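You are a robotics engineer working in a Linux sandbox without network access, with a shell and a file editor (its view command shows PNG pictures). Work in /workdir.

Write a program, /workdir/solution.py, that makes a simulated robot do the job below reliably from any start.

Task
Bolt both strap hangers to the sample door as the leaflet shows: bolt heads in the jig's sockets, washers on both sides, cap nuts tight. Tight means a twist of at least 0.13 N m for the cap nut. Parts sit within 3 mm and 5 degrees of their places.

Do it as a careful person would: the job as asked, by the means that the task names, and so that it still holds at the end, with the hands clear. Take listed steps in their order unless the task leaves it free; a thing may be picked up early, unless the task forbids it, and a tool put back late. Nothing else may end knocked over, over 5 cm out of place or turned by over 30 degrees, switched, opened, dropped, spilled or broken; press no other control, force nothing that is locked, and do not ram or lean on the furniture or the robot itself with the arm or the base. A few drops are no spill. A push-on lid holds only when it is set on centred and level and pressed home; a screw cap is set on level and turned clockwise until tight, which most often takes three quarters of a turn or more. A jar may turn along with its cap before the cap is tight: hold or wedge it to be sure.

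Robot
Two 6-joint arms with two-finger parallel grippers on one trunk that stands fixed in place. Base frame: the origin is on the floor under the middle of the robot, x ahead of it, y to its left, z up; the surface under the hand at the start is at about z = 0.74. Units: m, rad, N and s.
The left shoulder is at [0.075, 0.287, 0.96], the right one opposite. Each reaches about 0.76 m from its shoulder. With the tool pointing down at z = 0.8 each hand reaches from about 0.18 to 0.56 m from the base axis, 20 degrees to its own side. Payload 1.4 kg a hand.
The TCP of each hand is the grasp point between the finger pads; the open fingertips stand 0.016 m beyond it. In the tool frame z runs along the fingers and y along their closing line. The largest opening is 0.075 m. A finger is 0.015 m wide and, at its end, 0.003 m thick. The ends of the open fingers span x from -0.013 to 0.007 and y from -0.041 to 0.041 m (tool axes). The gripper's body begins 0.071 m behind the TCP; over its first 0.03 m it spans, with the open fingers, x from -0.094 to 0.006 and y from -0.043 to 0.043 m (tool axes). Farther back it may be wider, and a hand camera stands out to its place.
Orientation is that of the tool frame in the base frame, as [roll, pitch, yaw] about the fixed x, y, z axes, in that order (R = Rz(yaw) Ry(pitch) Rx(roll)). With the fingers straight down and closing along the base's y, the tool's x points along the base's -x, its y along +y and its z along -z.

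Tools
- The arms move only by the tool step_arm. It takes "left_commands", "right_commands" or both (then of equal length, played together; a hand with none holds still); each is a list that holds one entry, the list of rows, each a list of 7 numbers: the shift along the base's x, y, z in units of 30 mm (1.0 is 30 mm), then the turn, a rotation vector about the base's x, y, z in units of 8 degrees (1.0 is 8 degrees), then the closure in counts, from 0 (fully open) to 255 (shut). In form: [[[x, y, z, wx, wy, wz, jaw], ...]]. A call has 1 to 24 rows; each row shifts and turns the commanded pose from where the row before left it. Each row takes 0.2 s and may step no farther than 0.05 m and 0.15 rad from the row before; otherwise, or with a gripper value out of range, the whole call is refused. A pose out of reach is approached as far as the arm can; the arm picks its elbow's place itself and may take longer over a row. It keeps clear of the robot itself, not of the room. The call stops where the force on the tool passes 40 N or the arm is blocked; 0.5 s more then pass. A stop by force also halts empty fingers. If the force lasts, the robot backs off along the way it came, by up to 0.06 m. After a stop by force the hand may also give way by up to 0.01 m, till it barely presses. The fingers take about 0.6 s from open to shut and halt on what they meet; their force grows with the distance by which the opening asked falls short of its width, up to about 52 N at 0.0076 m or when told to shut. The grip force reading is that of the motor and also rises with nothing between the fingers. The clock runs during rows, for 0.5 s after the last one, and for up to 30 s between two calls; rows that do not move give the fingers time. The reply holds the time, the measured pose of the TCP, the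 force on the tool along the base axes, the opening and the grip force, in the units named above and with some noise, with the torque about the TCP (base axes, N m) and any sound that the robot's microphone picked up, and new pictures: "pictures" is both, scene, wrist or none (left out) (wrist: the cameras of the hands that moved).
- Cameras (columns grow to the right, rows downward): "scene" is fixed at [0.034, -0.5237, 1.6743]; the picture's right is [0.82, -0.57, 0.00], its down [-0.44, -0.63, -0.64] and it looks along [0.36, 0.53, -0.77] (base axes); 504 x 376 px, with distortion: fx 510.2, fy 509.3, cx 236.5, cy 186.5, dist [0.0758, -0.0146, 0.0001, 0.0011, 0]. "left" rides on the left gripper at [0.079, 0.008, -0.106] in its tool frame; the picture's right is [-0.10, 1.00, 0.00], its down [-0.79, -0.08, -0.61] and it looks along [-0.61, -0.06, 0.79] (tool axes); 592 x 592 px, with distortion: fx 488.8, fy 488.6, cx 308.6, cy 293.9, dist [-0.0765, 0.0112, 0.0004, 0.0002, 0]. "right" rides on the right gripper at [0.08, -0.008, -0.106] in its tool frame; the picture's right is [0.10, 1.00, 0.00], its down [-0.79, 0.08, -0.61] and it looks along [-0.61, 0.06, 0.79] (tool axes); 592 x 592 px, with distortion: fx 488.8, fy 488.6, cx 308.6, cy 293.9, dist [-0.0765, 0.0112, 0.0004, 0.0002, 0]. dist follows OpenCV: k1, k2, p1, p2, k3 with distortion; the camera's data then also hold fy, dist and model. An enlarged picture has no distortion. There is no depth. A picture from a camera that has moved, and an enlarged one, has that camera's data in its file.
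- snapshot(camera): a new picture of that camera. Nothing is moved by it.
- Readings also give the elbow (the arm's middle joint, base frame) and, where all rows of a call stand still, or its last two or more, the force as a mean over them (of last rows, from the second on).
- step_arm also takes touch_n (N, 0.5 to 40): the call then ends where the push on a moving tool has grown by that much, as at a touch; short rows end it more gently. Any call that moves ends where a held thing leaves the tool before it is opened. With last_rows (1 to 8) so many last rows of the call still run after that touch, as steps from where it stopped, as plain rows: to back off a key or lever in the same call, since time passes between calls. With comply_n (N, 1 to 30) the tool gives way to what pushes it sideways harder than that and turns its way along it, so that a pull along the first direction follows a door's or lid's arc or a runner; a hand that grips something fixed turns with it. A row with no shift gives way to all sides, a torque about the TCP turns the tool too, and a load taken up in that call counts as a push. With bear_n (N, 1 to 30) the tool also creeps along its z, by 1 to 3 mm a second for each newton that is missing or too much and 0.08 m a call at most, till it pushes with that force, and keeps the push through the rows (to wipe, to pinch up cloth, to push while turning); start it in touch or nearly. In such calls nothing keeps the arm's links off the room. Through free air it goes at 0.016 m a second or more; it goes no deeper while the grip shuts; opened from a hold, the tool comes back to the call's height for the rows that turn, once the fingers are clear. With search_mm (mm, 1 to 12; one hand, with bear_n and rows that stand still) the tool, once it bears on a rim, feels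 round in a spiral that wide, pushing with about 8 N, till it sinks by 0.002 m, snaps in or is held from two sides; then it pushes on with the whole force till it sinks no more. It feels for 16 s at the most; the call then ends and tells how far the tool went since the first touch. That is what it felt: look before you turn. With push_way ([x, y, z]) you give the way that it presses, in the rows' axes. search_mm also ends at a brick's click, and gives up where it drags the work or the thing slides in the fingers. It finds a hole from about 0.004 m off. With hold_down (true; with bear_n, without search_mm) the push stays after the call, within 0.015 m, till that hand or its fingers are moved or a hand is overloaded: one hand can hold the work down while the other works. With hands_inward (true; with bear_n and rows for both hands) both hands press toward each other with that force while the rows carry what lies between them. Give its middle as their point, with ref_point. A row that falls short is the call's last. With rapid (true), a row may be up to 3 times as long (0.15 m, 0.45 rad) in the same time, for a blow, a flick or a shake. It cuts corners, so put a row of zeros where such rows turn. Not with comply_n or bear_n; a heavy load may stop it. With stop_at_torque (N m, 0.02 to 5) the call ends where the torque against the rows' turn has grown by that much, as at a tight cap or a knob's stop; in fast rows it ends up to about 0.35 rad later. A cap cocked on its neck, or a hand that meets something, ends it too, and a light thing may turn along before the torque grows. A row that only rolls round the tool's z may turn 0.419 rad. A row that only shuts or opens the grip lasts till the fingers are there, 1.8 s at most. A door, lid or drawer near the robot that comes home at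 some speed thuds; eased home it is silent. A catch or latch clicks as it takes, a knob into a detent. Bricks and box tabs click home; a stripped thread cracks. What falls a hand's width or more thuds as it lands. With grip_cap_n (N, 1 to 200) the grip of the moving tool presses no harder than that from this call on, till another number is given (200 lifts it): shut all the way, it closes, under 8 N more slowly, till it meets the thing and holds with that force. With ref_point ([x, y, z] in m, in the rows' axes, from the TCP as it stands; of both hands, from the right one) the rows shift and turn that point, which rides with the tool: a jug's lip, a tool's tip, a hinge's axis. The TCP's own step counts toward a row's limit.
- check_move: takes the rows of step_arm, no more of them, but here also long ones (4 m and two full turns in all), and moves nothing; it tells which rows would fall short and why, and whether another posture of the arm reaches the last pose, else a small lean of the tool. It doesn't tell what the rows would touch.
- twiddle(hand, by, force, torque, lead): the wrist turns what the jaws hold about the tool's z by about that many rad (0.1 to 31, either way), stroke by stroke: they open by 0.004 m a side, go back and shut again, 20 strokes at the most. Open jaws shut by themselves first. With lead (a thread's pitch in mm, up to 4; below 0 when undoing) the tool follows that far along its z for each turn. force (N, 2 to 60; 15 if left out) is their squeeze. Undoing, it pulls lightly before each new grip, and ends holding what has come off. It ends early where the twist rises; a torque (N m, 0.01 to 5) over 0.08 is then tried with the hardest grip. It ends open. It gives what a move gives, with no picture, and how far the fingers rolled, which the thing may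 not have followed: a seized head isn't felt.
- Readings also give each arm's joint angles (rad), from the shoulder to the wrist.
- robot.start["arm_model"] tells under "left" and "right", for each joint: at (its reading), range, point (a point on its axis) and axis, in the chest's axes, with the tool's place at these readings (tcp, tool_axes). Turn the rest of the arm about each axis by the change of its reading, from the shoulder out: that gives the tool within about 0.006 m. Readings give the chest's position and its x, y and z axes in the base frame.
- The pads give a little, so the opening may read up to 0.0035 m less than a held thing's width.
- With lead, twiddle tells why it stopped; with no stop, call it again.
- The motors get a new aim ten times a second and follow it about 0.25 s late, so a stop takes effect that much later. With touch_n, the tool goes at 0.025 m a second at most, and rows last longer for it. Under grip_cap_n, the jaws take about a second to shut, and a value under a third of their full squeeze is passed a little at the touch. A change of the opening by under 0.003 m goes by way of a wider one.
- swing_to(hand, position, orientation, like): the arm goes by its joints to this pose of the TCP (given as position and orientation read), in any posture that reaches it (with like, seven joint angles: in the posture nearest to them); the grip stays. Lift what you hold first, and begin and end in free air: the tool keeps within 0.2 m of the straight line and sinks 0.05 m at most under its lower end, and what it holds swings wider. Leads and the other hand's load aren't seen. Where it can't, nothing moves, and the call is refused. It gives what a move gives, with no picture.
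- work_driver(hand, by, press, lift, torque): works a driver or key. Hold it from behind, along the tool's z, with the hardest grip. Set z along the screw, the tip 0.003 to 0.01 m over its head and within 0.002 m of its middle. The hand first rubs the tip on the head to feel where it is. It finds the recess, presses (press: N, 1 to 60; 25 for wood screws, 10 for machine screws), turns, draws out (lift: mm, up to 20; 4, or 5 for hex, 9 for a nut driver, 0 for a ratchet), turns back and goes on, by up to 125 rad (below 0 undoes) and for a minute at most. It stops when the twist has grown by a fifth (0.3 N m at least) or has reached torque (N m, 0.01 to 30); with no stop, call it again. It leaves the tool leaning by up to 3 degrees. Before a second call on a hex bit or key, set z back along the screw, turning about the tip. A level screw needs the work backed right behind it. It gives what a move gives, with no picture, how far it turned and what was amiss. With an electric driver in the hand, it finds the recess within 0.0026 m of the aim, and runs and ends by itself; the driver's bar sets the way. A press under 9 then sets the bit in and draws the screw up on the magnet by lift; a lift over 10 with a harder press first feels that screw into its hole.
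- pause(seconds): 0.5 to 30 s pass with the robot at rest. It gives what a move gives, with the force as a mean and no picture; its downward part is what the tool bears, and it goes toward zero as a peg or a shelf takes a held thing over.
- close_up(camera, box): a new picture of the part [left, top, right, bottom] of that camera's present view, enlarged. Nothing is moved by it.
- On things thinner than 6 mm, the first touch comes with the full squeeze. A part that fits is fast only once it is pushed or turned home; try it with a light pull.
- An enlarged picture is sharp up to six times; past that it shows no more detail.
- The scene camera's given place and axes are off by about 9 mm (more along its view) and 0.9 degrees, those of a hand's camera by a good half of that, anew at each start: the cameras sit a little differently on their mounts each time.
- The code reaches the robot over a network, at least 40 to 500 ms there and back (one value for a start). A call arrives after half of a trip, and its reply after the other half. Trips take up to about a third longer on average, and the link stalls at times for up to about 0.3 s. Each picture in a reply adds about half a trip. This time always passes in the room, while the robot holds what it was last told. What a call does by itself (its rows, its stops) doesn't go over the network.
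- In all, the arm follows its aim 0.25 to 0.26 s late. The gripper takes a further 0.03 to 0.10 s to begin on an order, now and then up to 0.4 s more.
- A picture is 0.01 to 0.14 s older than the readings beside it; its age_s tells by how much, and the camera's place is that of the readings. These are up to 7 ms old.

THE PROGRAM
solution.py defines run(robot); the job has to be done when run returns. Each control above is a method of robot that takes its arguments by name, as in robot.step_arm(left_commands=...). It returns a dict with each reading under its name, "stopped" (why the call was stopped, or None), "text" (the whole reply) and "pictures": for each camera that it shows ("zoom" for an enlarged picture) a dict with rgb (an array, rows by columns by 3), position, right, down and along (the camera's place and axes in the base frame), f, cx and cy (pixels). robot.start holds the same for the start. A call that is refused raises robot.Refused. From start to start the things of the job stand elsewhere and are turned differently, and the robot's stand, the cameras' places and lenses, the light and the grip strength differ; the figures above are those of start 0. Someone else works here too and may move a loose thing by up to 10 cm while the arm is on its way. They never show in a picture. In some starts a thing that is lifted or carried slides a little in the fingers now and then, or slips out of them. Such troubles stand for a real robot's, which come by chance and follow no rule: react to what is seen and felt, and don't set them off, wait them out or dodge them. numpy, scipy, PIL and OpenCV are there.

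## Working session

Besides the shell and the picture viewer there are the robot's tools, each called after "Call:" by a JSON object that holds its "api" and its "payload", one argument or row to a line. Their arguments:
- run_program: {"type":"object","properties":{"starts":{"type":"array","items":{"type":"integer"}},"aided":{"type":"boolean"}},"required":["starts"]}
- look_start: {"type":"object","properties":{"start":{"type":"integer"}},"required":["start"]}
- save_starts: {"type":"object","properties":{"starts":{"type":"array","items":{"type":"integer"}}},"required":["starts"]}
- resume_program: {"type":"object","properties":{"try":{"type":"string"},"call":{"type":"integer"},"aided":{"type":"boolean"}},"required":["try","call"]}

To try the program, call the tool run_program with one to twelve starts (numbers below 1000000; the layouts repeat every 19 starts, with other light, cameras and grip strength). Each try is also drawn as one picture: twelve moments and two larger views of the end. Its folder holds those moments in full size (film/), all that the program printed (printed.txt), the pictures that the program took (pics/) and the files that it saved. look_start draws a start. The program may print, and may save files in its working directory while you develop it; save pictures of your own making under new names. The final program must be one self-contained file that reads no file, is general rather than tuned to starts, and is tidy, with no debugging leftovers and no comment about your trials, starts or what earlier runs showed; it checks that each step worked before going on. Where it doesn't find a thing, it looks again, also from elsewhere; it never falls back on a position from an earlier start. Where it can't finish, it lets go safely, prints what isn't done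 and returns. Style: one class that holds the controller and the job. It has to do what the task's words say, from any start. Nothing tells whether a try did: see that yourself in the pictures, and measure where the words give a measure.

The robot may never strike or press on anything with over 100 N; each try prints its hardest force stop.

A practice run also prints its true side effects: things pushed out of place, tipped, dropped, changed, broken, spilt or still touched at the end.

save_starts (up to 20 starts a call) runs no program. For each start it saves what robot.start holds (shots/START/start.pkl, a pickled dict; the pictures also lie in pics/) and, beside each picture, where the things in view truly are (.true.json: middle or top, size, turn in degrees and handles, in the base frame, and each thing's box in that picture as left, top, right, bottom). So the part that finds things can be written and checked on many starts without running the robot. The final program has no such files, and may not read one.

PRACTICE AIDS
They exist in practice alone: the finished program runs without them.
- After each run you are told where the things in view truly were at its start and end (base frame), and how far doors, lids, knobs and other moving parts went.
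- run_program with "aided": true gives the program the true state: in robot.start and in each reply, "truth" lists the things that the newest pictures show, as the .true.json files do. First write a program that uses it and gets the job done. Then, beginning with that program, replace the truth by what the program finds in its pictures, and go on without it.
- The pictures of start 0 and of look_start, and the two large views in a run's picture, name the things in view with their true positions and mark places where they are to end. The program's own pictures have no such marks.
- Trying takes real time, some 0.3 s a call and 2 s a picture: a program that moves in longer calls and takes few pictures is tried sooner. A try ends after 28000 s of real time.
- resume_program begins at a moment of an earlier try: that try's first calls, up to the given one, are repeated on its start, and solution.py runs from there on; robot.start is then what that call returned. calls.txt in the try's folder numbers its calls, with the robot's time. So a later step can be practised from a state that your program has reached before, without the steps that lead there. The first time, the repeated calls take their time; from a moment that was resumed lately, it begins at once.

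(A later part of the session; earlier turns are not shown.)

```bash
cd /workdir && cat src/c_control.py
```

```text
class HangerJob:
    """The estimate of the scene, the control of both arms, and the job itself."""

    def __init__(self, robot):
        self.robot = robot
        self.setbacks = RuntimeError, np.linalg.LinAlgError, robot.Refused
        self.covariance = np.zeros((0, 0))
        self.things, self.watcher = [], None
        self.left, self.right = self.new_arm("left", 1), self.new_arm("right", -1)
        self.overview = self.new_camera("scene", None, spread(7, 12, 0.7, 0.7))
        self.table = self.new_thing("table")
        self.assume(self.table, flat(z=TABLE_Z), np.zeros(6))
        self.jig, self.board, self.door = map(self.new_thing, ("jig", "board", "door"))
        self.hangers = [self.new_thing("hanger") for _ in range(2)]
        for kind, place in ON_BOARD:
            self.new_thing(kind).on_board = flat(*np.array(place) * MM)

    # ------------------------------------------------------------ the estimate

    def new_errors(self, spreads):
        first = len(self.covariance)
        self.covariance = np.pad(self.covariance, (0, len(spreads)))
        self.covariance[first:, first:] = np.diag(spreads ** 2)
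        return slice(first, first + len(spreads))

    def new_thing(self, kind, solids=()):
        thing = Record(slot=self.new_errors(np.zeros(6)), kind=kind, solids=SHAPES.get(kind, solids),
                       pose=None, last=None, holder=None, on_board=None, place=None, run=None,
                       searches=0, fitted=False)
        self.things.append(thing)
        return thing

    def new_camera(self, name, arm, spreads):
        camera = self.new_thing(name)
        camera.lens = read_picture(self.robot.start["pictures"][name])
        camera.mount = camera.lens.read
        if arm:
            model = self.robot.start["arm_model"][name]
            axes = Rotation.from_matrix(np.transpose(model["tool_axes"])).as_matrix()
            camera.mount = inverse(raised(pose(model["tcp"], axes), arm.base[2, 3])) @ camera.lens.read
        self.attach(camera, arm, camera.mount, spreads)
        return camera

    def new_arm(self, name, side):
        arm = Record(name=name, side=side, base=flat(0.06, 0.3 * side, 0.96), held=None, load=NO_LOAD,
                     slot=self.new_errors(ERROR_SPREADS), errors=np.zeros(len(ERROR_SPREADS)),
                     slack=np.zeros(6), stiction=np.zeros((2, 6)), opening=WIDE_OPEN, gap=WIDE_OPEN)
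        arm.errors[SAG] = USUAL_SAG
        arm.rest = grip_pose((0.27, 0.36 * side, 0.95), 0, 0)
        arm.joints = self.joints_in(self.robot.start, arm)
        arm.aim = chain(arm.base, arm.joints)[0]
        arm.camera = self.new_camera(name, arm, spread(4.5, 5.5, 0.45, 0.45))
        arm.fingers = [self.new_thing("finger", finger(way)) for way in (-1, 1)]
        self.attach(self.new_thing("hand", HAND), arm, np.eye(4), np.zeros(6))
        self.set_fingers(arm)
        return arm

    def attach(self, thing, holder, T, spreads):
        """Gives a thing a pose on its holder, with an error of its own."""
        thing.pose, thing.holder = T, holder
        self.covariance[thing.slot] = self.covariance[:, thing.slot] = 0
        self.doubt(thing, spreads)

    def doubt(self, thing, spreads, about=np.eye(4)):
        """Adds to the error of a thing's pose, about a frame on the thing."""
        self.covariance[thing.slot, thing.slot] += twist_map(about) * spreads ** 2 @ twist_map(about).T

    def assume(self, thing, T, spreads, like=None, holder=None):
        """Takes a thing to be at T, as wrongly as another thing and by the spreads on top of that."""
        tool, tool_effect = self.locate_tool(holder)
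        rows = twist_map(inverse(T)) @ ((self.locate(like)[1] if like else 0) - tool_effect)
        shared = rows @ self.covariance
        self.covariance[thing.slot], self.covariance[:, thing.slot] = shared, shared.T
        self.covariance[thing.slot, thing.slot] = shared @ rows.T + np.diag(spreads ** 2)
        thing.pose, thing.holder = inverse(tool) @ T, holder

    def set_fingers(self, arm):
        for thing, way in zip(arm.fingers, (-1, 1)):
            self.attach(thing, arm, flat(y=way * arm.gap / 2), spread(0.25, 0.25, 0.25, 0.25))

    def true_chain(self, arm, joints):
        """Where the tool and the joints truly are, by the estimate, when the joints read so."""
        errors = arm.errors
        sag = errors[SAG] * gravity_torques(arm.base, joints, arm.load)
        tool, frames = chain(arm.base @ pose(*errors[BASE].reshape(2, 3)),
                             joints + arm.slack + errors[OFFSET] + errors[PLAY] + sag)
        return tool @ pose(*(errors[WRIST] + errors[DRIFT]).reshape(2, 3)), frames

    def locate_tool(self, arm):
        """The tool's pose and its motion for each error; the base frame's where there is no arm."""
        effect = np.zeros((6, len(self.covariance)))
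        if arm is None:
            return np.eye(4), effect
        tool, frames = self.true_chain(arm, arm.joints)
        turns = jacobian(frames, np.zeros(3))
        effect[:, arm.slot] = np.c_[turns, turns, turns * gravity_torques(arm.base, arm.joints, arm.load),
                                    twist_map(arm.base), twist_map(tool), twist_map(tool)]
        return tool, effect

    def locate(self, thing):
        tool, effect = self.locate_tool(thing.holder)
        effect[:, thing.slot] = twist_map(tool @ thing.pose)
        return tool @ thing.pose, effect

    def tool(self, arm):
        return self.true_chain(arm, arm.joints)[0]

    def where(self, thing):
        return self.tool(thing.holder) @ thing.pose if thing.holder else thing.pose

    def correct(self, change):
        for arm in (self.left, self.right):
            arm.errors = arm.errors + change[arm.slot]
        for thing in self.things:
            if thing.pose is not None:
                thing.pose = thing.pose @ pose(*change[thing.slot].reshape(2, 3))

    def belief(self):
        return (self.covariance.copy(), self.left.errors, self.right.errors,
                [(thing.pose, thing.holder) for thing in self.things])

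    def restore(self, belief):
        self.covariance, self.left.errors, self.right.errors = belief[0].copy(), belief[1], belief[2]
        for thing, state in zip(self.things, belief[3]):
            thing.pose, thing.holder = state

    def age(self, arm, steps):
        """Follows the joints' backlash through a motion, and forgets the errors that don't last."""
        for step in steps:
            arm.slack = np.clip(arm.slack - step, -BACKLASH, BACKLASH)
        travel = np.abs(steps).sum(0)
        kept = np.ones(len(ERROR_SPREADS))
        kept[PLAY] = np.exp(-(travel + 0.05 * travel.sum()) / (10 * MRAD))
        kept[DRIFT] = np.exp(-norm(travel) / 0.6)
        arm.errors = arm.errors * kept
        self.covariance[arm.slot] *= kept[:, None]
        self.covariance[:, arm.slot] *= kept
        self.covariance[arm.slot, arm.slot] += np.diag((1 - kept ** 2) * ERROR_SPREADS ** 2)

    # ------------------------------------------------------------ seeing

    def photograph(self, camera, point=None, width=None):
        """A picture, enlarged so that it shows that width around a point if one is given."""
        lens, zoom = camera.lens, 1
        if width:
            seen = apply(inverse(self.where(camera)), point)
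            zoom = min(6, lens.size.min() * seen[2] / (width * lens.focal[0]))
        if zoom > 1.2:
            half = lens.size / zoom / 2
            middle = np.clip(project(lens, seen), half, lens.size - half)
            corners = [float(v) for v in np.r_[middle - half, middle + half]]
            data = self.robot.close_up(camera=camera.kind, box=corners)["pictures"]["zoom"]
        else:
            data = self.robot.snapshot(camera=camera.kind)["pictures"][camera.kind]
        picture = read_picture(data)
        picture.camera, arm = camera, camera.holder
        if arm:
            arm.joints = refined(arm.base, arm.joints, picture.read @ inverse(camera.mount), 0.15 * MRAD)
        return picture

    def scene(self, camera, group=()):
        """All known things as the camera has them, those of the group first."""
        view = inverse(self.where(camera))
        others = [t for t in self.things if t.solids and t.pose is not None and t not in group]
        return bodies(view, [(thing, self.where(thing)) for thing in [*group, *others]], len(group))

    def match(self, picture, group, slack=25, needed=0.4):
        """Corrects the estimate by a group's edges if the needed share shows; gives the surplus, or 0."""
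        before, camera = self.belief(), picture.camera
        marks = outline(picture, self.scene(camera, group))
        group = [thing for index, thing in enumerate(group) if (marks.owner == index).sum() >= 8]
        total = np.zeros(len(self.covariance))
        for reach in (0, 8, 4):
            marks = outline(picture, self.scene(camera, group))
            if len(marks.owner) < 8:
                surplus = 0.0
                break
            view, view_effect = self.locate(camera)
            effect = np.concatenate([twist_map(inverse(view)) @ (self.locate(t)[1] - view_effect) for t in group])
            gain = self.covariance @ effect.T
            covariance = effect @ gain
            blocks = {i: slice(6 * i, 6 * i + 6) for i in np.unique(marks.owner)}
            for index, block in blocks.items():
                covariance[block, block] += match_limits(picture, marks.points[marks.owner == index])
            if reach:
                edges, widths = edge_candidates(picture, marks, reach), np.geomspace(reach / 2, reach / 6, 6)
            else:
                block = blocks[np.bincount(marks.owner).argmax()]
                motion = rough_match(picture, marks, covariance[block, block], slack)
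                offsets = (marks.across * (marks.motion @ motion)).sum(1)[:, None]
                edges, widths = (offsets, np.ones_like(offsets)), (100, 20, 5, 2)
            pull, information, weights = fine_match(marks, *edges, covariance, effect @ total, widths)
            self.correct(gain @ pull - total)
            total, surplus = gain @ pull, (weights - needed).sum()
            picture.marks, picture.weights = marks, weights  # DEV
        if surplus <= 0:
            self.restore(before)
            return 0.0
        self.covariance -= gain @ np.linalg.solve(np.eye(len(pull)) + information @ covariance, information @ gain.T)
        self.covariance = (self.covariance + self.covariance.T) / 2
        return surplus

    def standing(self):
        return [thing for thing in self.things if thing.solids and thing.pose is not None and not thing.holder]

    def take_bearings(self, picture, without=()):
        """Matches the hand's own fingers and all that stands still."""
        if picture.camera.holder:
            self.match(picture, picture.camera.holder.fingers)
        self.match(picture, [thing for thing in self.standing() if thing not in without], slack=40, needed=0.3)

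    def look(self, camera, *group, at=None, width=None):
        """Takes a picture and tells whether the group shows near where it should be."""
        picture = self.photograph(camera, at, width)
        self.take_bearings(picture, group)
        return bool(group) and self.match(picture, group) > 0

    def best_guess(self, picture, group, guesses, slack, needed, least=0.0):
        """Keeps the best matching of several guesses at the group's poses, favouring the earlier ones."""
        before = best = self.belief()
        most = 0.0
        for guess in guesses:
            self.restore(before)
            guess()
            surplus = self.match(picture, group, slack, needed)
            if surplus > max(1.15 * most, least):
                best, most = self.belief(), surplus
        self.restore(best)
        return most

    def heights(self, points):
        """How high the things that stand still reach, over or under each point."""
        eye = pose((0.5, 0, 100), TOOL_DOWN)
        rays = apply(inverse(eye), points.reshape(-1, 3))
        depth = cast(bodies(inverse(eye), [(t, t.pose) for t in self.standing()]), rays / rays[:, 2:])[0]
        return eye[2, 3] - depth.reshape(points.shape[:-1])

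    def poses_on(self, picture, thing, centre, radius, lies):
        """Scored poses, each one of the lies shifted on the level of the centre, at which a thing seems to show."""
        size = max(norm(apply(lies[0], piece.corners)[:, :2]).max() for piece in thing.solids)
        cell, height = np.clip(size / 45, 1 * MM, 3 * MM), FACE_HEIGHTS[thing.kind] * MM
        view = inverse(self.where(picture.camera))

        def pixels_around(middle, half):
            steps = np.arange(-int(half / cell), int(half / cell) + 1) * cell
            points = middle + np.stack(np.broadcast_arrays(steps[:, None], steps, 0.0), -1)
            return points, project(picture, apply(view, points + height * UP))

        def drawn(scene, pixels):
            _, colour, owner = cast(scene, rays_through(picture, pixels.reshape(-1, 2)))
            return colour.reshape(*pixels.shape[:2], 3), owner.reshape(pixels.shape[:2])

        points, pixels = pixels_around(centre, radius + size)
        known = [body for body in self.scene(picture.camera) if body.kind in ROBOT_PARTS + SMALL_PARTS]
        valid = in_frame(picture, pixels) & (drawn(known, pixels)[1] < 0)
        allowed = (norm(points - centre) < radius) & (np.abs(self.heights(points) - centre[2]) < 6 * MM)
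        if not (valid & allowed).any():
            return []
        middle = points[valid & allowed].mean(0)
        for other in self.things:
            if other.kind == thing.kind and other is not thing and other.pose is not None:
                allowed &= norm(points[..., :2] - self.where(other)[:2, 3]) > np.clip(size / 3, 15 * MM, None)
        image = relief(sample(cv2.GaussianBlur(picture.rgb, (0, 0), 1), pixels), valid, 0.3 * size / cell + 4)
        pixels, found = pixels_around(middle, 1.15 * size + 25 * MM)[1], []
        for lie in lies:
            T = shifted(lie, middle)
            placed = [(self.table, flat(z=centre[2])), (thing, T)] + [(t, T @ at) for t, at in self.riders(thing)]
            colour = drawn(bodies(view, placed), pixels)[0]
            pattern = relief(colour, np.ones(colour.shape[:2], bool), 0.3 * size / cell + 4)
            score = likeness(image, valid, cv2.GaussianBlur(pattern, (0, 0), 1)) * allowed
            peaks = (score == cv2.dilate(score, np.ones((11, 11)))) & (score > 0.25)
            found += [(value, shifted(lie, point)) for value, point in zip(score[peaks], points[peaks])]
        return apart(found, 6 * cell, 6)

    def likely_poses(self, picture, thing, centre, radius, yaw, askew):
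        """Scored poses for a thing on the bench near a centre; one that may lie askew may lie on other things."""
        supports = self.standing() if askew else [self.table]
        return [pair for support in supports for height in SHELVES.get(support.kind, ())
                for rest, turns in RESTS[thing.kind]
                for pair in self.poses_on(picture, thing, np.r_[centre[:2], support.pose[2, 3] + height * MM], radius,
                                          [flat(yaw=yaw + angle * DEG) @ rest for angle in turns])]

    def riders(self, thing):
        """The parts that are still on the board, and their places on it."""
        return [(part, part.on_board) for part in self.things if thing is self.board and part.on_board is not None]

    def find(self, picture, thing, centre, radius, yaw, askew=0.0):
        """Searches a picture for a thing within a radius of the centre, and tells whether it is there."""
        def lay(T):
            self.assume(thing, T, spread(0, 0, 0.08 + askew, 0.08 + askew))
            self.doubt(thing, spread(40, 0.15 + min(3 * askew, 4), 0, 10), inverse(T) @ flat(*T[:3, 3]))
            for part, at in self.riders(thing):
                self.assume(part, T @ at, spread(0.5, 0.1, 0.2, 0.1), like=thing)

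        guesses = [partial(lay, T) for _, T in self.likely_poses(picture, thing, centre, radius, yaw, askew)]
        return self.best_guess(picture, [thing] + [part for part, _ in self.riders(thing)], guesses, 8, 0.52, 5) > 0

    def find_small(self, picture, part, centre, radius, yaw, askew):
        """Like find, for a part that can only be told from others in an enlarged picture."""
        for _, T in apart(self.likely_poses(picture, part, centre, radius, yaw, askew), 30 * MM, 4):
            spot = apply(T, part.solids[-1].middle * 0.8)
            enlarged = self.photograph(picture.camera, spot, 0.13)
            self.take_bearings(enlarged)
            if self.find(enlarged, part, spot, 30 * MM, yaw, askew):
                return True
        return False

    # ------------------------------------------------------------ moving

    @staticmethod
    def joints_in(reply, arm):
        angles = np.array(reply[arm.name + "_joint angles"])[[0, 1, 3, 4, 5, 6]] - (0, 0, 0, 0, np.pi / 2, 0)
        joints = angles * np.array([-arm.side, 1, 1, 1, -arm.side, -arm.side])
        read = pose(reply[arm.name + "_position"],
                    Rotation.from_euler("xyz", reply[arm.name + "_orientation"]).as_matrix())
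        return refined(arm.base, joints, read, 0.4 * MRAD)

    def friction(self, arm, joints):
        """The aim at which the joints rest with no push either way, and the lead that moves them."""
        tool, frames = self.true_chain(arm, joints)
        own = gravity_torques(arm.base, joints, NO_LOAD)
        carried = -jacobian(frames, apply(tool, arm.load[1]))[2] * arm.load[0]
        return joints - DROOP_PER_LOAD * own - carried / STIFFNESS, LEAD + LEAD_PER_LOAD * np.abs(own + carried)

    def play(self, arm, aims, openings=None, steps=None, **options):
        """Sends the joints' aims, one a row, and takes in the readings."""
        openings, before = [arm.opening] * len(aims) if openings is None else openings, arm.joints
        for first in range(0, len(aims), 24):
            rows, aim = [], arm.aim
            for joints, opening in zip(aims[first:first + 24], openings[first:]):
                step = np.round(difference(chain(arm.base, joints)[0], aim) / ROW_GRAIN) * ROW_GRAIN
                rows.append(np.r_[step / ROW_UNITS, np.clip(255 * (1 - opening / WIDE_OPEN), 0, 255)].tolist())
                aim = advanced(aim, step)
            reply = self.robot.step_arm(**{arm.name + "_commands": [rows]}, rapid=True, **options)
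            arm.aim, arm.aimed, arm.opening = aim, joints, opening
            arm.joints = self.joints_in(reply, arm)
            stop = reply["stopped"] or (np.abs(arm.aimed - arm.joints).max() > 0.2 and "it fell short")
            if stop:
                arm.aim, arm.aimed = chain(arm.base, arm.joints)[0], arm.joints
                break
        self.reply = reply  # DEV
        self.age(arm, [arm.joints - before] if steps is None or stop else steps)
        if abs(reply[arm.name + "_finger_gap"] - arm.gap) > 0.25 * MM:
            arm.gap = reply[arm.name + "_finger_gap"]
            self.set_fingers(arm)
        if stop and not reply["stopped"]:
            self.swing(arm, arm.aim)
        if stop and "stop_at_torque" not in options:
            raise RuntimeError(f"the {arm.name} arm was stopped: {stop}")
        return reply

    def swing(self, arm, goal):
        """Goes to a pose as read; from then on the arm's aim is known exactly."""
        angles = Rotation.from_matrix(goal[:3, :3]).as_euler("xyz")
        reply = self.robot.swing_to(hand=arm.name, position=goal[:3, 3].tolist(), orientation=angles.tolist())
        joints = self.joints_in(reply, arm)
        self.age(arm, [joints - arm.joints])
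        arm.joints, arm.aimed, arm.aim = joints, joints, goal
        return reply

    def solve(self, arm, goal, joints):
        for _ in range(25):
            moved = np.clip(joints + joint_step(*self.true_chain(arm, joints), goal), LOWEST, HIGHEST)
            if np.abs(moved - joints).max() < 0.1 * MRAD:
                break
            joints = moved
        return moved

    def follow(self, arm, poses, opening=None, **options):
        """Takes the tool through poses, a row each, with every joint's aim leading it by its friction."""
        path = [arm.joints]
        for goal in poses:
            joints = self.solve(arm, goal, path[-1])
            path += list(np.linspace(path[-1], joints, int(np.abs(joints - path[-1]).max() / 0.2) + 2)[1:])
        steps, aims = np.diff(path, axis=0), []
        if opening is not None:
            arm.opening, aims = opening, [arm.aimed]
        for joints, step in zip(path[1:], steps):
            rest, lead = self.friction(arm, joints)
            aims.append(rest + lead * np.clip(step / (0.2 * MRAD), -1, 1))
        self.last_path = path  # DEV
        return self.play(arm, aims + [aims[-1], aims[-1], rest], steps=steps, **options)

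    def move(self, arm, *goals, pace=1.0, **options):
        """Straight lines to each goal in turn, starting and ending softly."""
        poses = [self.tool(arm)]
        for goal in goals:
            start, way = poses[-1], difference(goal, poses[-1])
            rows = int(max(norm(way[:3]) / 0.035, norm(way[3:]) / 0.1) / pace) + 2
            poses += [advanced(start, way * share) for share in eased(rows)]
        return self.follow(arm, poses[1:], **options)

    def pulse(self, arm, turns):
        """Turns joints by a little: by a short push past their friction, or else by a held one."""
        rest, lead = self.friction(arm, arm.joints)
        before, ways, sizes = arm.joints, np.sign(turns), np.abs(turns)
        learnt = (ways > 0).astype(int), np.arange(6)
        lead = lead + arm.stiction[learnt]
        short = sizes < 9 * MRAD
        pushes = [] if short.all() else [np.where(short, 0, lead + push) for push in ramp(sizes)[:-1]]
        pushes.append(lead + np.where(short, PULSE_START + sizes / PULSE_GAIN, sizes))
        self.play(arm, [rest + ways * push for push in pushes] + [rest + np.where(short, 0, turns)])
        lacking = np.clip(sizes - ways * (arm.joints - before), -4 * MRAD, 4 * MRAD)
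        arm.stiction[learnt] += np.where(short, 0.2 / PULSE_GAIN, 0.5) * lacking
        arm.stiction = np.clip(arm.stiction, -8 * MRAD, 14 * MRAD)

    def sinking(self, arm, point):
        """How a point on the tool moves for each metre that the shoulder alone lowers it."""
        way = jacobian(self.true_chain(arm, arm.joints)[1], point)[:, 1]
        return way / -way[2]

    def trim(self, arm, on_tool, goal, tolerance, tries=10):
        """Pulses a pose on the tool to the line along which the shoulder would lower it to the goal."""
        for count in range(tries + 1):
            tool, frames = self.true_chain(arm, arm.joints)
            T = tool @ on_tool
            measure = np.eye(6)
            measure[:2, 2] = self.sinking(arm, T[:3, 3])[:2]
            measure /= tolerance[:, None]
            miss = measure @ difference(goal, T)
            if max(norm(miss[:2]), np.abs(miss).max()) < 1 or count == tries:
                return count
            self.pulse(arm, cheapest_turns(measure @ jacobian(frames, T[:3, 3]), miss))

    def lower(self, arm, depth):
        """Lowers the tool by the shoulder alone, so that it presses only lightly on what it meets.

        Where the tool stays short, the push is tried a little harder.
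        """
        tool, frames = self.true_chain(arm, arm.joints)
        lever, way = -jacobian(frames, tool[:3, 3])[2, 1], np.sign(depth) * np.eye(6)[1]
        rest, lead = self.friction(arm, arm.joints)
        start, whole, done = arm.joints, abs(depth) / lever, 0.0
        for extra in np.array([0, 5, 10]) * MRAD:
            self.play(arm, [rest + way * (done + lead + extra + push) for push in ramp(whole - done)]
                      + [rest + way * whole])
            done = way @ (arm.joints - start)
            if (whole - done) * lever < 1.8 * MM:
                break

    def set_jaws(self, arm, opening, rows=3, **options):
        """Moves the fingers, while the arm's aim comes round to what its load asks for."""
        aims = np.linspace(arm.aimed, self.friction(arm, arm.joints)[0], rows + 1)
        openings = np.linspace(arm.opening, opening, rows + 1)
        self.play(arm, [*aims[1:], aims[-1]], [*openings[1:], opening], **options)
```

```bash
cd /workdir && (timeout 550 python dev/mock.py 3 2>&1 | tail -20); grep -E "SETBACK|GAVE|FAILED|NUT|TIGHT|REVIEW" tmp/m_start3/log.txt | head -20
```

```text
Setback: practice.
Setback: a nut is not in the hand.
Both hangers are bolted on, and all four nuts are tight.
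calls 236 clock 463.19999999998646 real 141 cpu 238
42 60s NUT 0 [-0.06  0.06 10.28]
49 83s SETBACK practice
67 114s SETBACK a nut is not in the hand
102 161s NUT 0 [-0.08  0.05 10.24]
116 199s NUT 6 [-0.03  0.08  8.64]
130 237s NUT 12 [0.04 0.09 7.07]
144 275s NUT 18 [0.07 0.11 5.48]
158 313s NUT 24 [0.12 0.12 3.91]
172 351s NUT 30 [0.16 0.12 2.31]
182 376s NUT 34 [0.23 0.15 1.25]
185 382s TIGHT 3 turned -3.1 [0, 0, np.float64(0.22800196219612512)] [0.4, -0.2, 0.5] gap 16.5
186 384s TIGHT 6 turned -6.1 [0, 0, np.float64(0.22800196219612512)] [0.4, -0.2, 0.5] gap 16.5
187 385s TIGHT 9 turned -9.0 [0, 0, np.float64(0.22800196219612512)] [0.4, -0.2, 0.5] gap 16.5
188 387s TIGHT 12 turned -12.0 [0, 0, np.float64(0.22800196219612512)] [0.4, -0.2, 0.5] gap 16.5
189 389s TIGHT 15 turned -15.0 [0, 0, np.float64(0.22800196219612512)] [0.4, -0.2, 0.5] gap 16.5
190 390s TIGHT 18 turned -18.0 [0, 0, np.float64(0.22800196219612512)] [0.4, -0.2, 0.5] gap 16.5
191 392s TIGHT 21 turned -21.0 [0, 0, np.float64(0.22800196219612512)] [0.4, -0.2, 0.5] gap 16.5
192 394s TIGHT 24 turned -24.0 [0, 0, np.float64(0.22800196219612512)] [0.4, -0.2, 0.5] gap 16.5
193 395s TIGHT 27 turned -27.0 [0, 0, np.float64(0.22800196219612512)] [0.4, -0.2, 0.5] gap 16.5
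194 397s TIGHT 30 turned -30.0 [0, 0, np.float64(0.22800196219612512)] [0.4, -0.2, 0.5] gap 16.5
```

```bash
cd /workdir && awk '$1>=45 && $1<=104' tmp/m_start3/log.txt | cut -c1-170 | head -90; free -m
```

```text
45 71s   move right 13 miss mrad [ 0.01  0.15 -0.09  0.08  0.14  0.01] mm [-0.01 -0.02 -0.06]
45 71s STROKE 2.01 [0, 0, 0] [0.4, -0.2, 0.5] gap 16.5 None [ 1.02 -2.21  0.14]
46 74s   move right 12 miss mrad [ 0.07  0.05  0.26 -0.15 -0.17  0.09] mm [-0.08  0.05 -0.1 ]
47 77s   move right 13 miss mrad [ 0.01  0.08 -0.25  0.33  0.14  0.05] mm [-0.01 -0.02  0.01]
47 77s STROKE 3.01 [0, 0, 0] [0.4, -0.2, 0.5] gap 16.5 None [ 1.02 -2.21  0.21]
48 80s   move right 12 miss mrad [ 0.09 -0.18  0.47 -0.25 -0.14  0.08] mm [-0.08  0.05 -0.03]
49 83s   move right 12 miss mrad [-0.01  0.08  0.01  0.06  0.19  0.04] mm [-0.01 -0.05 -0.05]
49 83s STROKE 4.02 [0, 0, 0] [0.4, -0.2, 0.5] gap 16.5 None [ 1.01 -2.24  0.15]
49 83s SETBACK practice
50 85s   set_jaws [ 0.  0.  0.  0. -0.  0.] gap 75.0 grip 0.1
51 85s swing left [ 0.  0.  0.  0.  0. -0.] None
52 87s   set_jaws [0. 0. 0. 0. 0. 0.] gap 32.5 grip 0.0
53 90s   move right 10 miss mrad [-0.09 -0.04 -0.12  0.16 -0.05 -0.06] mm [ 0.02 -0.04  0.05]
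54 90s swing right [ 0.  0. -0.  0. -0. -0.] None
55 95s   move left 17 miss mrad [ 0.   -0.01  0.13 -0.12 -0.09 -0.14] mm [-0.01  0.01 -0.03]
56 98s   move right 11 miss mrad [ 0.11  0.11 -0.04  0.08  0.06  0.04] mm [-0.03  0.03 -0.04]
57 98s   pic 57 right f1958 finger:0.00(no) table:0.89 nut:0.19(no) nut:0.15(no) nut:0.16(no) nut:0.30(no)
58 100s   move right 5 miss mrad [-0.09 -0.18 -0.45  0.08 -0.05 -0.06] mm [ 0.05 -0.01  0.18]
59 100s   pic 59 right f489 finger:0.90 table:0.86
60 100s FOUND nut [ 548.79 -141.27  761.95] tilt 90
60 100s   pic 60 right f1390 finger:0.00(no) table:0.90 nut:0.75[-6.1,3.3,3.6] nut:0.13(no) nut:0.86[-0.3,3.8,4.4] nut:0.86[0.5,3.,1.6] nut:0.67[-0.2,3.1,4.1] nut:0.41(no
61 104s   move right 14 miss mrad [-0.14  0.05 -0.06  0.06  0.02 -0.09] mm [-0.01 -0.04  0.  ]
61 104s PICK right nut [ 548.79 -141.27  761.95] 12 45
62 108s   move right 17 miss mrad [ 0.21  0.14 -0.16  0.11  0.25  0.15] mm [-0.01  0.07 -0.03]
63 108s   pic 63 right f623 finger:0.89 table:0.90 nut:0.87[-0.,0.,-0.]
64 110s   move right 5 miss mrad [ 0.07  0.44 -0.2  -0.17 -0.   -0.07] mm [ 0.02  0.04 -0.13]
65 110s  trim 0 [-0.5 -0.  -0.8 -0.   0.1  0. ] -> [-0.5 -0.  -0.8 -0.   0.1  0. ]
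65 110s   pic 65 right f1101 finger:0.89 table:0.89 nut:0.89[,0.1,-0.,-0.1]
66 112s   lower [-0.  20.3 -0.   0.   0.  -0. ] gap 33.5 grip 0.0
66 112s  lower 9.8 got 9.7
67 114s   set_jaws [0. 0. 0. 0. 0. 0.] gap 12.5 grip 0.0
67 114s SETBACK a nut is not in the hand
68 115s   set_jaws [0. 0. 0. 0. 0. 0.] gap 75.0 grip 0.1
69 115s swing left [ 0.  0.  0. -0. -0. -0.] None
70 118s   set_jaws [0. 0. 0. 0. 0. 0.] gap 28.5 grip 0.0
71 121s   move right 14 miss mrad [-0.19  0.05 -0.25  0.19 -0.22 -0.17] mm [ 0.06 -0.04  0.04]
72 121s swing right [ 0.  0.  0.  0.  0. -0.] None
73 126s   move right 14 miss mrad [-0.04 -0.12  0.07  0.12 -0.08  0.04] mm [-0.05 -0.    0.02]
74 126s   pic 74 right f489 finger:0.89 table:0.89
75 126s FOUND nut [ 438.1  -290.83  751.67] tilt 1
75 126s PICK right nut [ 438.1  -290.83  751.67] 1 36
75 126s   pic 75 right f1382 finger:0.00(no) table:0.90 nut:0.88[,0.5,-0.3,0.2] nut:0.13(no) nut:0.30(no) nut:0.37(no) nut:0.85(no) nut:0.28(no) nut:0.32(no) nut:0.88[,0.
76 130s   move right 15 miss mrad [ 0.22  0.35 -0.01 -0.2   0.1   0.18] mm [-0.    0.07 -0.1 ]
77 130s   pic 77 right f651 finger:0.87 table:0.90 nut:0.89[,0.,,0.1,-0.1]
78 130s   pic 78 right f1513 finger:0.90 table:0.90 nut:0.88[-0.,0.,-0.] nut:0.89[-0.,0.,0.] nut:0.88[,0.,0.,-0.] nut:0.89[-0.,-0.,,0.1] nut:0.87[,0.,0.,-0.]
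79 132s   move right 5 miss mrad [-0.01  0.11  0.22 -0.29  0.03  0.07] mm [-0.05 -0.01 -0.06]
80 132s  trim 0 [-0.6 -0.  -0.9 -0.   0.2 -0. ] -> [-0.6 -0.  -0.9 -0.   0.2 -0. ]
80 132s   pic 80 right f1107 finger:0.90 table:0.90 nut:0.89[,0.,,0.,-0.1]
81 134s   lower [ 0. 22.  0. -0. -0. -0.] gap 33.5 grip 0.0
81 134s  lower 7.9 got 7.8
81 134s  trim 0 [-0.6 -0.  -0.1 -0.   0.  -0. ] -> [-0.6 -0.  -0.1 -0.   0.  -0. ]
82 136s   set_jaws [0. 0. 0. 0. 0. 0.] gap 16.5 grip 0.0
83 136s   pic 83 right f1121 finger:0.90 table:0.89 nut:0.90[-0.,-0.,-0.]
84 139s   move right 8 miss mrad [-0.07 -0.15 -0.14  0.23 -0.04 -0.06] mm [ 0.03 -0.02  0.07]
85 139s  in hand [ 7.9  -0.09 19.13] tilt 1.5 tip [ 0.55 -1.06  3.03]
85 139s   pic 85 right f1121 finger:0.90 table:0.88 nut:0.90[-0.1,-0.,-0.1]
86 144s   move right 21 miss mrad [-0.06  0.15 -0.09  0.05 -0.12  0.05] mm [ 0.   -0.01 -0.05]
87 148s   move left 16 miss mrad [-0.    0.04  0.32 -0.25  0.02 -0.06] mm [-0.04  0.   -0.1 ]
88 148s   pic 88 left f489 finger:0.88 table:0.88
89 148s   pic 89 right f489 finger:0.89 table:0.89 nut:0.89[-0.,0.,0.]
90 148s   pic 90 left f2078 finger:0.00(no) table:0.89 nut:0.90
91 151s   move right 6 miss mrad [-0.   -0.02 -0.1   0.13 -0.01  0.01] mm [-0.   -0.    0.03]
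92 151s   pic 92 right f1121 finger:0.90 table:0.89 nut:0.90[-0.,-0.,-0.]
93 151s  trim 0 [-0.2 -0.2 -1.1  0.1 -0.  -0.1] -> [-0.2 -0.2 -1.1  0.1 -0.  -0.1]
93 151s   pic 93 left f2116 finger:0.00(no) table:0.89 nut:0.89
94 153s   lower [ 0.  18.1 -0.   0.  -0.  -0. ] gap 16.5 grip 0.0
94 153s  lower 7.6 got 10.3
95 153s   pic 95 right f1121 finger:0.90 table:0.89 nut:0.90[,0.,-0.,-0.]
96 153s sunk [-1.43 -0.42 -5.22 -0.52  0.73  0.22]
96 153s   pic 96 left f2142 finger:0.00(no) table:0.90 nut:0.90
97 157s   move right 15 miss mrad [-0.06  0.16 -0.17 -0.   -0.01 -0.06] mm [ 0.04 -0.02 -0.03]
98 157s   pic 98 right f1121 finger:0.89 table:0.89 nut:0.90[,0.,0.,-0.]
99 157s pulled [  0.05   0.06  -2.08  -0.05   0.13 -59.8 ]
99 157s   pic 99 left f2135 finger:0.00(no) table:0.89 nut:0.89
100 161s   move right 12 miss mrad [-0.01 -0.25  0.7  -0.39 -0.12  0.02] mm [-0.08 -0.01 -0.06]
101 161s   pic 101 right f847 finger:0.89 table:0.89 nut:0.90[-0.,0.,-0.]
102 161s NUT 0 [-0.08  0.05 10.24]
102 161s   pic 102 left f2130 finger:0.00(no) table:0.89 nut:0.90[,0.1,0.,-0.,]
103 165s   move right 13 miss mrad [ 0.04  0.02  0.23 -0.14  0.24  0.07] mm [-0.02 -0.03 -0.07]
103 165s STROKE 1.01 [0, 0, 0] [0.4, -0.2, 0.5] gap 16.5 None [ 1.01 -2.2   0.11]
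104 168s   move right 12 miss mrad [ 0.02  0.24 -0.24  0.18 -0.15  0.03] mm [-0.02  0.03 -0.07]
               total        used        free      shared  buff/cache   available
Mem:            3984         384        3396          13         458        3600
Swap:              0           0           0
```

```bash
cd /workdir && cat src/b_model.py
```

```text
# ---------------------------------------------------------------- the things, in millimetres

BLACK, BRASS, GREY = (26, 24, 26), (135, 98, 20), (112, 112, 116)
WOOD, DARK_WOOD, BENCH = (180, 146, 105), (58, 47, 42), (135, 115, 90)
GRIPPER, SHADE, STRAP = (45, 40, 36), (28, 26, 24), (48, 47, 50)
TABLE_Z = 0.74
SOCKETS = [(30, -100), (-30, -100), (30, 100), (-30, 100)]
COLUMNS = (72, 24, -24, -72)
PEGS = [(x, y) for x in (25, -30) for y in COLUMNS]
ON_BOARD = ([("bolt", (85, y, 8)) for y in COLUMNS] + [("washer", (x, y, 21)) for x, y in PEGS]
            + [("nut", (-85, y, 12)) for y in COLUMNS])
HANDLE_POSTS = [(-68, 0), (68, 0)]
AXLE = (110.3, 0)
DOME = [(8.1, 12.3)] + [(8.1 * np.cos(a), 12.6 + 7.7 * np.sin(a)) for a in np.arange(0, 90, 16) * DEG]

SHAPES = {
    "table": [box((-2000, 2000), (-2000, 2000), (-50, 0), BENCH, outlined=False)],
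    "jig": [box((-144.8, 134.8), (-134.8, 134.8), (0, 10.9), GREY),
            box((-134.9, -115.3), (-119.9, 119.9), (12, 16), WOOD),
            *[box((92.5, 127.9), (y - 17.8, y + 17.8), (12, 22), WOOD) for y in (-100, 100)],
            *[lathe([(12.4, 12), (12.4, 22.9)], BRASS, at=at,
                    holes=[hexagon([(15.1, 21.85), (17.2, 22.9)], at=at),
                           hexagon([(15.1, 17.9), (15.1, 21.85)], at=at)]) for at in SOCKETS]],
    "board": [box((-110, 110), (-95, 95), (0, 12), WOOD,
                  holes=[lathe([(9, 8), (9, 12)], at=(85, y)) for y in COLUMNS]),
              *[lathe([(13.5, 12), (8, 21)], SHADE, at=at, sides=12, outlined=False) for at in PEGS],
              *[lathe([(3.5, 21), (3.5, 24)], WOOD, at=at, sides=12, outlined=False) for at in PEGS]],
    "bolt": [hexagon([(14.3, 0.9), (14.3, 4.9)], BLACK, faces=[(7.14, 0), (7.14, 5.8)]),
             lathe([(4.62, 5.8), (4.45, 42.5), (2.45, 43.55), (0.3, 44)], BLACK)],
    **{name: [lathe([(12.44, 0), (12.44, 2.5)], colour, holes=[lathe([(5.26, 0), (5.26, 2.5)])])]
       for name, colour in (("washer", BLACK), ("washer on a strap", STRAP))},
    "nut": [hexagon([(17.47, 0.95), (17.47, 11.2)], BLACK, faces=[(8.7, 0), (8.7, 12.3)]),
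            lathe(DOME, BLACK, sides=20)],
    "door": [box((-100, 100), (-130, 130), (0, 27.5), DARK_WOOD,
                 holes=[box((-50, 50), (-70, 70), (17.5, 27.5)),
                        *[lathe([(5.66, 0), (5.66, 27.5)], at=(x + 45, y)) for x, y in SOCKETS]]),
             box((-79.5, 79.5), (-6.1, 6.1), (47.8, 59.5), (40, 40, 40)),
             *[lathe([(5.8, 27.5), (5.8, 47.8)], BLACK, at=at) for at in HANDLE_POSTS]],
    "hanger": [box((-50, 126), (-16.1, 16.1), (0, 4.35), STRAP,
                   holes=[lathe([(5.55, 0), (5.55, 4.35)], at=(x, 0)) for x in (-30, 30)]),
               lathe([(27.9, -22), (27.9, -18.5)], BLACK, at=AXLE, sides=40),
               lathe([(21, -18.5), (21, -8.5)], BLACK, at=AXLE, outlined=False),
               lathe([(27.9, -8.5), (27.9, -5.5)], STRAP, at=AXLE, sides=40),
               hexagon([(13.4, 4.35), (13.4, 10.6)], STRAP, at=AXLE)],
    "shadow": [box((-50, 126), (-17, 17), (0, 0.1), SHADE, outlined=False)],
}
FACE_HEIGHTS = {"jig": 12, "board": 20, "door": 27.5, "hanger": 22, "bolt": 4, "washer": 2, "nut": 10}
# The heights of the faces on which something may come to lie.
SHELVES = {"table": (0,), "jig": (12,), "board": (12, 21), "door": (17.5, 27.5)}
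# The heavy things' weights and centres.
LOADS = {"door": (5.5, np.array([0, 0, 18]) * MM), "hanger": (5.2, np.array([82, 0, -7]) * MM)}
SMALL_PARTS, SIX_SIDED = ("bolt", "washer", "nut"), ("bolt", "nut")
NO_LOAD = (0.0, np.zeros(3))
# A hanger stands level on its wheel, or tips over onto its end.
ON_WHEEL = flat(z=22 * MM)
ON_END = pose((-50 * MM, 0, 0), (0, -9.4 * DEG, 0)) @ flat(50 * MM)
# The ways in which things rest, each with the turns, in degrees, at which it is searched for.
NEAR_TURNS, SIXTH_TURN, FULL_TURN = range(-48, 49, 4), range(0, 60, 15), range(0, 360, 15)
RESTS = {**{kind: [(flat(), NEAR_TURNS)] for kind in ("jig", "board", "door")},
         "hanger": [(ON_WHEEL, NEAR_TURNS), (ON_END, NEAR_TURNS)],
         "washer": [(flat(), [0])],
         **{kind: [(flat(), SIXTH_TURN), (pose(np.array(foot) * MM, (0, tilt * DEG, 0)) @ flat(yaw=30 * DEG), FULL_TURN)]
            for kind, foot, tilt in (("bolt", (-22, 0, 7.4), 94), ("nut", (-10, 0, 8.7), 90))}}


def bodies(view, placed, outlined=0):
    """Things at poses as a camera has them, the first ones outlined, and the hangers' shadows."""
    def body(solids, T, **marks):
        return Record(solids=solids, pose=view @ T, up=T[2, :3], **marks)

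    def shape(thing, T):
        on_strap = thing.kind == "washer" and not thing.holder and T[2, 3] > TABLE_Z + DOOR_TOP
        return SHAPES["washer on a strap"] if on_strap else thing.solids

    return ([body(shape(thing, T), T, outlined=index < outlined, kind=thing.kind)
             for index, (thing, T) in enumerate(placed)]
            + [body(SHAPES["shadow"], flat(*T[:2, 3], TABLE_Z, yaw_of(T)), outlined=False, kind="shadow")
               for thing, T in placed if thing.kind == "hanger"])


# ---------------------------------------------------------------- the arms

def finger(side):
    """A finger in the tool's frame with its pad at y = 0, from (z, farthest x, thickness) cuts."""
    cuts = [(16, -5.5, 2.7), (-12, -26.4, 7.7), (-35, -48, 21), (-58, -94, 32)]
    return [solid([(x, y, z) for z, far, thick in pair for x in (7, far) for y in (0, side * thick)],
                  GRIPPER, outlined=pair[0] == cuts[0]) for pair in zip(cuts, cuts[1:])]


HAND = [box((-94, 9), (-70, 70), (-100, -60), GRIPPER, outlined=False),
        box((-90, -10), (-36, 36), (-200, -100), GRIPPER, outlined=False)]
WIDE_OPEN = 75 * MM
# The corner of the pads that is lowest when the hand leans out.
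FINGERTIP = np.array([7, 0, 16]) * MM
# The units of a row of step_arm, and the grain to which the robot rounds a row.
ROW_UNITS, ROW_GRAIN = np.repeat([30 * MM, 8 * DEG], 3), np.repeat([0.1 * MM, 0.01 * DEG], 3)
# The tool with its fingertips at the origin, pointing along -y and closing along z.
SIDEWAYS = pose((0, 16 * MM, 0), np.array([[-1, 0, 0], [0, 0, -1], [0, -1, 0.0]]))
TOOL_DOWN = np.diag([-1.0, 1.0, -1.0])

AXES = np.eye(3)[[2, 1, 1, 1, 0, 2]]
LINKS = np.array([(20, 0, 0), (0, 0, 264), (-60, 0, 245), (0, 0, 74), (0, 0, 0), (44, 0, 166.3)]) * MM
LINK_WEIGHTS = np.array([0, 13.7, 9.8, 4.4, 3.4, 6.4])
LINK_CENTRES = np.array([(0, 0, 0), (0, 0, 130), (-50, 0, 120), (0, 0, 60), (0, 0, 10), (10, 0, 70)]) * MM
LOWEST = np.array([-2.4, -1.45, 0.40, -1.50, -1.50, -2.02])
HIGHEST = np.array([2.4, 2.0, 2.95, 1.50, 1.50, 2.02])
STIFFNESS = np.array([80.0, 80.0, 80.0, 10.0, 10.0, 10.0])

# How far a joint's aim has to lead it before it moves: alone, and for each N m that it carries.
LEAD = np.array([8.5, 6.2, 7.2, 10, 11.5, 11.5]) * MRAD
LEAD_PER_LOAD = np.array([0, 1.8, 1.55, 12, 12, 12]) * MRAD
DROOP_PER_LOAD = np.array([0, 0.3, 0.7, 1, 3, 3]) * MRAD
# A pulse of one row moves a joint by PULSE_GAIN times what it has beyond its lead and PULSE_START.
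PULSE_START = np.array([7, 14, 8, 3.5, 6, 4]) * MRAD
PULSE_GAIN = np.array([0.44, 0.7, 0.75, 0.5, 0.42, 0.4])
PULSE_SCATTER = np.array([1.5, 2.2, 3.5, 1.0, 0.8, 1.0]) * MRAD
BACKLASH = np.array([2.3, 0, 0, 0, 1.1, 1.0]) * MRAD

# The errors of an arm's readings that are estimated, with their first values and spreads.
OFFSET, PLAY, SAG, BASE, WRIST, DRIFT = (slice(6 * k, 6 * k + 6) for k in range(6))
USUAL_SAG = np.array([0, 1, 0.5, 9, 12, 0]) * MRAD
ERROR_SPREADS = np.r_[np.array([12, 12, 15, 45, 45, 45]) * MRAD,
                      np.array([1.6, 0.4, 0.4, 0.7, 1.2, 1.2]) * MRAD,
                      np.array([0.01, 0.6, 1, 4, 8, 3]) * MRAD,
                      spread(5, 4, 0.6, 0.2), spread(1.5, 1.5, 0.2, 0.1), spread(0.3, 0.3, 0.12, 0.12)]


def chain(base, joints):
    """The tool's pose and each joint's frame."""
    frames, T = [], base
    for axis, angle, link in zip(AXES, joints, LINKS):
        T = T @ pose(rotation=axis * angle)
        frames.append(T)
        T = shifted(T, T[:3, :3] @ link)
    return T, np.array(frames)


def jacobian(frames, point):
    """Shift of a point that rides on the tool, and the tool's turn, for a turn of each joint."""
    axes = np.einsum("jab,jb->ja", frames[:, :3, :3], AXES)
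    return np.c_[np.cross(axes, point - frames[:, :3, 3]), axes].T


def gravity_torques(base, joints, load):
    """What the arm's own weight and a load in its hand put on each joint."""
    tool, frames = chain(base, joints)
    centres = np.einsum("jab,jb->ja", frames[:, :3, :3], LINK_CENTRES) + frames[:, :3, 3]
    weights = np.cumsum(LINK_WEIGHTS[::-1])[::-1]
    middles = np.cumsum((centres * LINK_WEIGHTS[:, None])[::-1], 0)[::-1] / weights[:, None]
    return -jacobian(frames, middles)[2] * weights - jacobian(frames, apply(tool, load[1]))[2] * load[0]


def joint_step(tool, frames, goal):
    """The turn of the joints that brings the tool nearer to a goal."""
    weights = np.array([1, 1, 1, 0.25, 0.25, 0.25])
    effect = jacobian(frames, tool[:3, 3]) * weights[:, None]
    step = np.linalg.solve(effect.T @ effect + 1e-5 * np.eye(6), effect.T @ (weights * difference(goal, tool)))
    return step / max(1, np.abs(step).max() / 0.3)


def refined(base, joints, read, turn_noise):
    """Joint angles, which read coarsely, improved by a reading of the tool's pose."""
    tool, frames = chain(base, joints)
    weights = 0.7 * MRAD / np.repeat([0.25 * MM, turn_noise], 3)
    effect = jacobian(frames, tool[:3, 3]) * weights[:, None]
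    return joints + np.linalg.solve(effect.T @ effect + np.eye(6), effect.T @ (weights * difference(read, tool)))


def cheapest_turns(effect, miss):
    """The turns of as few joints as pay, each turn being uncertain, that take out a miss."""
    best, least = np.zeros(6), np.inf
    for choice in range(1, 64):
        used = np.flatnonzero(choice >> np.arange(6) & 1)
        part = effect[:, used]
        power = (part ** 2).sum(0)
        turns = np.linalg.solve(part.T @ part + np.diag(0.02 * power), part.T @ miss)
        cost = ((miss - part @ turns) ** 2).sum() + power @ (PULSE_SCATTER[used] ** 2 + 0.02 * turns ** 2)
        if cost < least:
            best, least = np.zeros(6), cost
            best[used] = turns
    return best


def ramp(sizes):
    """By how much the aims lead, row by row and beyond friction, to start joints off and turn them so far."""
    kick = PULSE_START + 4 * MRAD
    return [np.maximum(0.3 * sizes, kick), np.clip(kick, 0.7 * sizes, sizes), sizes, sizes]


def heading_of(tool):
    """The way in which a hand leans out, or would."""
    return np.arctan2(-tool[0, 1], tool[1, 1])


def lean_of(tool):
    return np.arctan2(-tool[2, 0], -tool[2, 2])


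def grip_pose(point, yaw, lean):
    """The tool, leaning out along yaw, with the lowest corner of its pads just short of a point."""
    rotation = turn((0, 0, yaw)) @ turn((0, -lean, 0)) @ TOOL_DOWN
    corner = np.asarray(point) - 2 * MM * np.array([np.cos(yaw), np.sin(yaw), 0])
    return pose(corner - rotation @ FINGERTIP, rotation)


# ---------------------------------------------------------------- the plan

TRAVEL_Z, VIEW_Z = 0.87, 0.97
# Free places on the bench, in the jig's frame, where a part can wait.
LAY_BY = flat(-0.218, -0.025)
LARGE_LAY_BYS = {"door": flat(-0.10, 0.29), "hanger": flat(-0.273, -0.065, 0, 55 * DEG) @ ON_WHEEL}
# Where to look for a thing, from where it is thought to be.
ASIDES = np.array([(0, 0), (0, -0.08), (0, 0.08), (-0.08, 0), (0.08, 0)])
# The thread's pitch, and how far a nut runs down it freely.
PITCH, FREE_RUN = 1.59 * MM, 8.83 * MM
# The twist, in N m, to which nuts are tightened: the reading holds up to 0.17 of the joints' friction.
TIGHT = 0.42
# For each kind of thing: its width in the jaws, and the height of the pads' lowest corner on it.
GRIP_WIDTHS = {"bolt": 8.9 * MM, "washer": 24.9 * MM, "nut": 17.5 * MM, "door": 12.2 * MM, "hanger": 32.2 * MM}
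GRIP_POINTS = {"bolt": (0, 0, 27), "washer": (0, 0, -2.5), "nut": (0, 0, 3), "door": (0, 0, 42), "hanger": (61, 0, -3.5)}
# Heights in the jig.
SOCKET_FLOOR, SOCKET_RIM, HEAD_TOP, BOLT_TIP = 17.9 * MM, 22.9 * MM, 23.6 * MM, 61.9 * MM
DOOR_SEAT, DOOR_TOP, STRAP_TOP, WASHER_TOP = 16.2 * MM, 44.2 * MM, 48.6 * MM, 51.1 * MM


def on_bolts(height):
    return [flat(x * MM, y * MM, height) for x, y in SOCKETS]


# The leaflet's steps: what is fitted, and its places in the jig.
STEPS = [("bolt", on_bolts(SOCKET_FLOOR)), ("washer", on_bolts(HEAD_TOP)), ("door", [flat(-45 * MM, 0, DOOR_SEAT)]),
         ("hanger", [flat(0, y * MM, DOOR_TOP) for y in (-100, 100)]),
         ("washer", on_bolts(STRAP_TOP)), ("nut", on_bolts(WASHER_TOP))]
```

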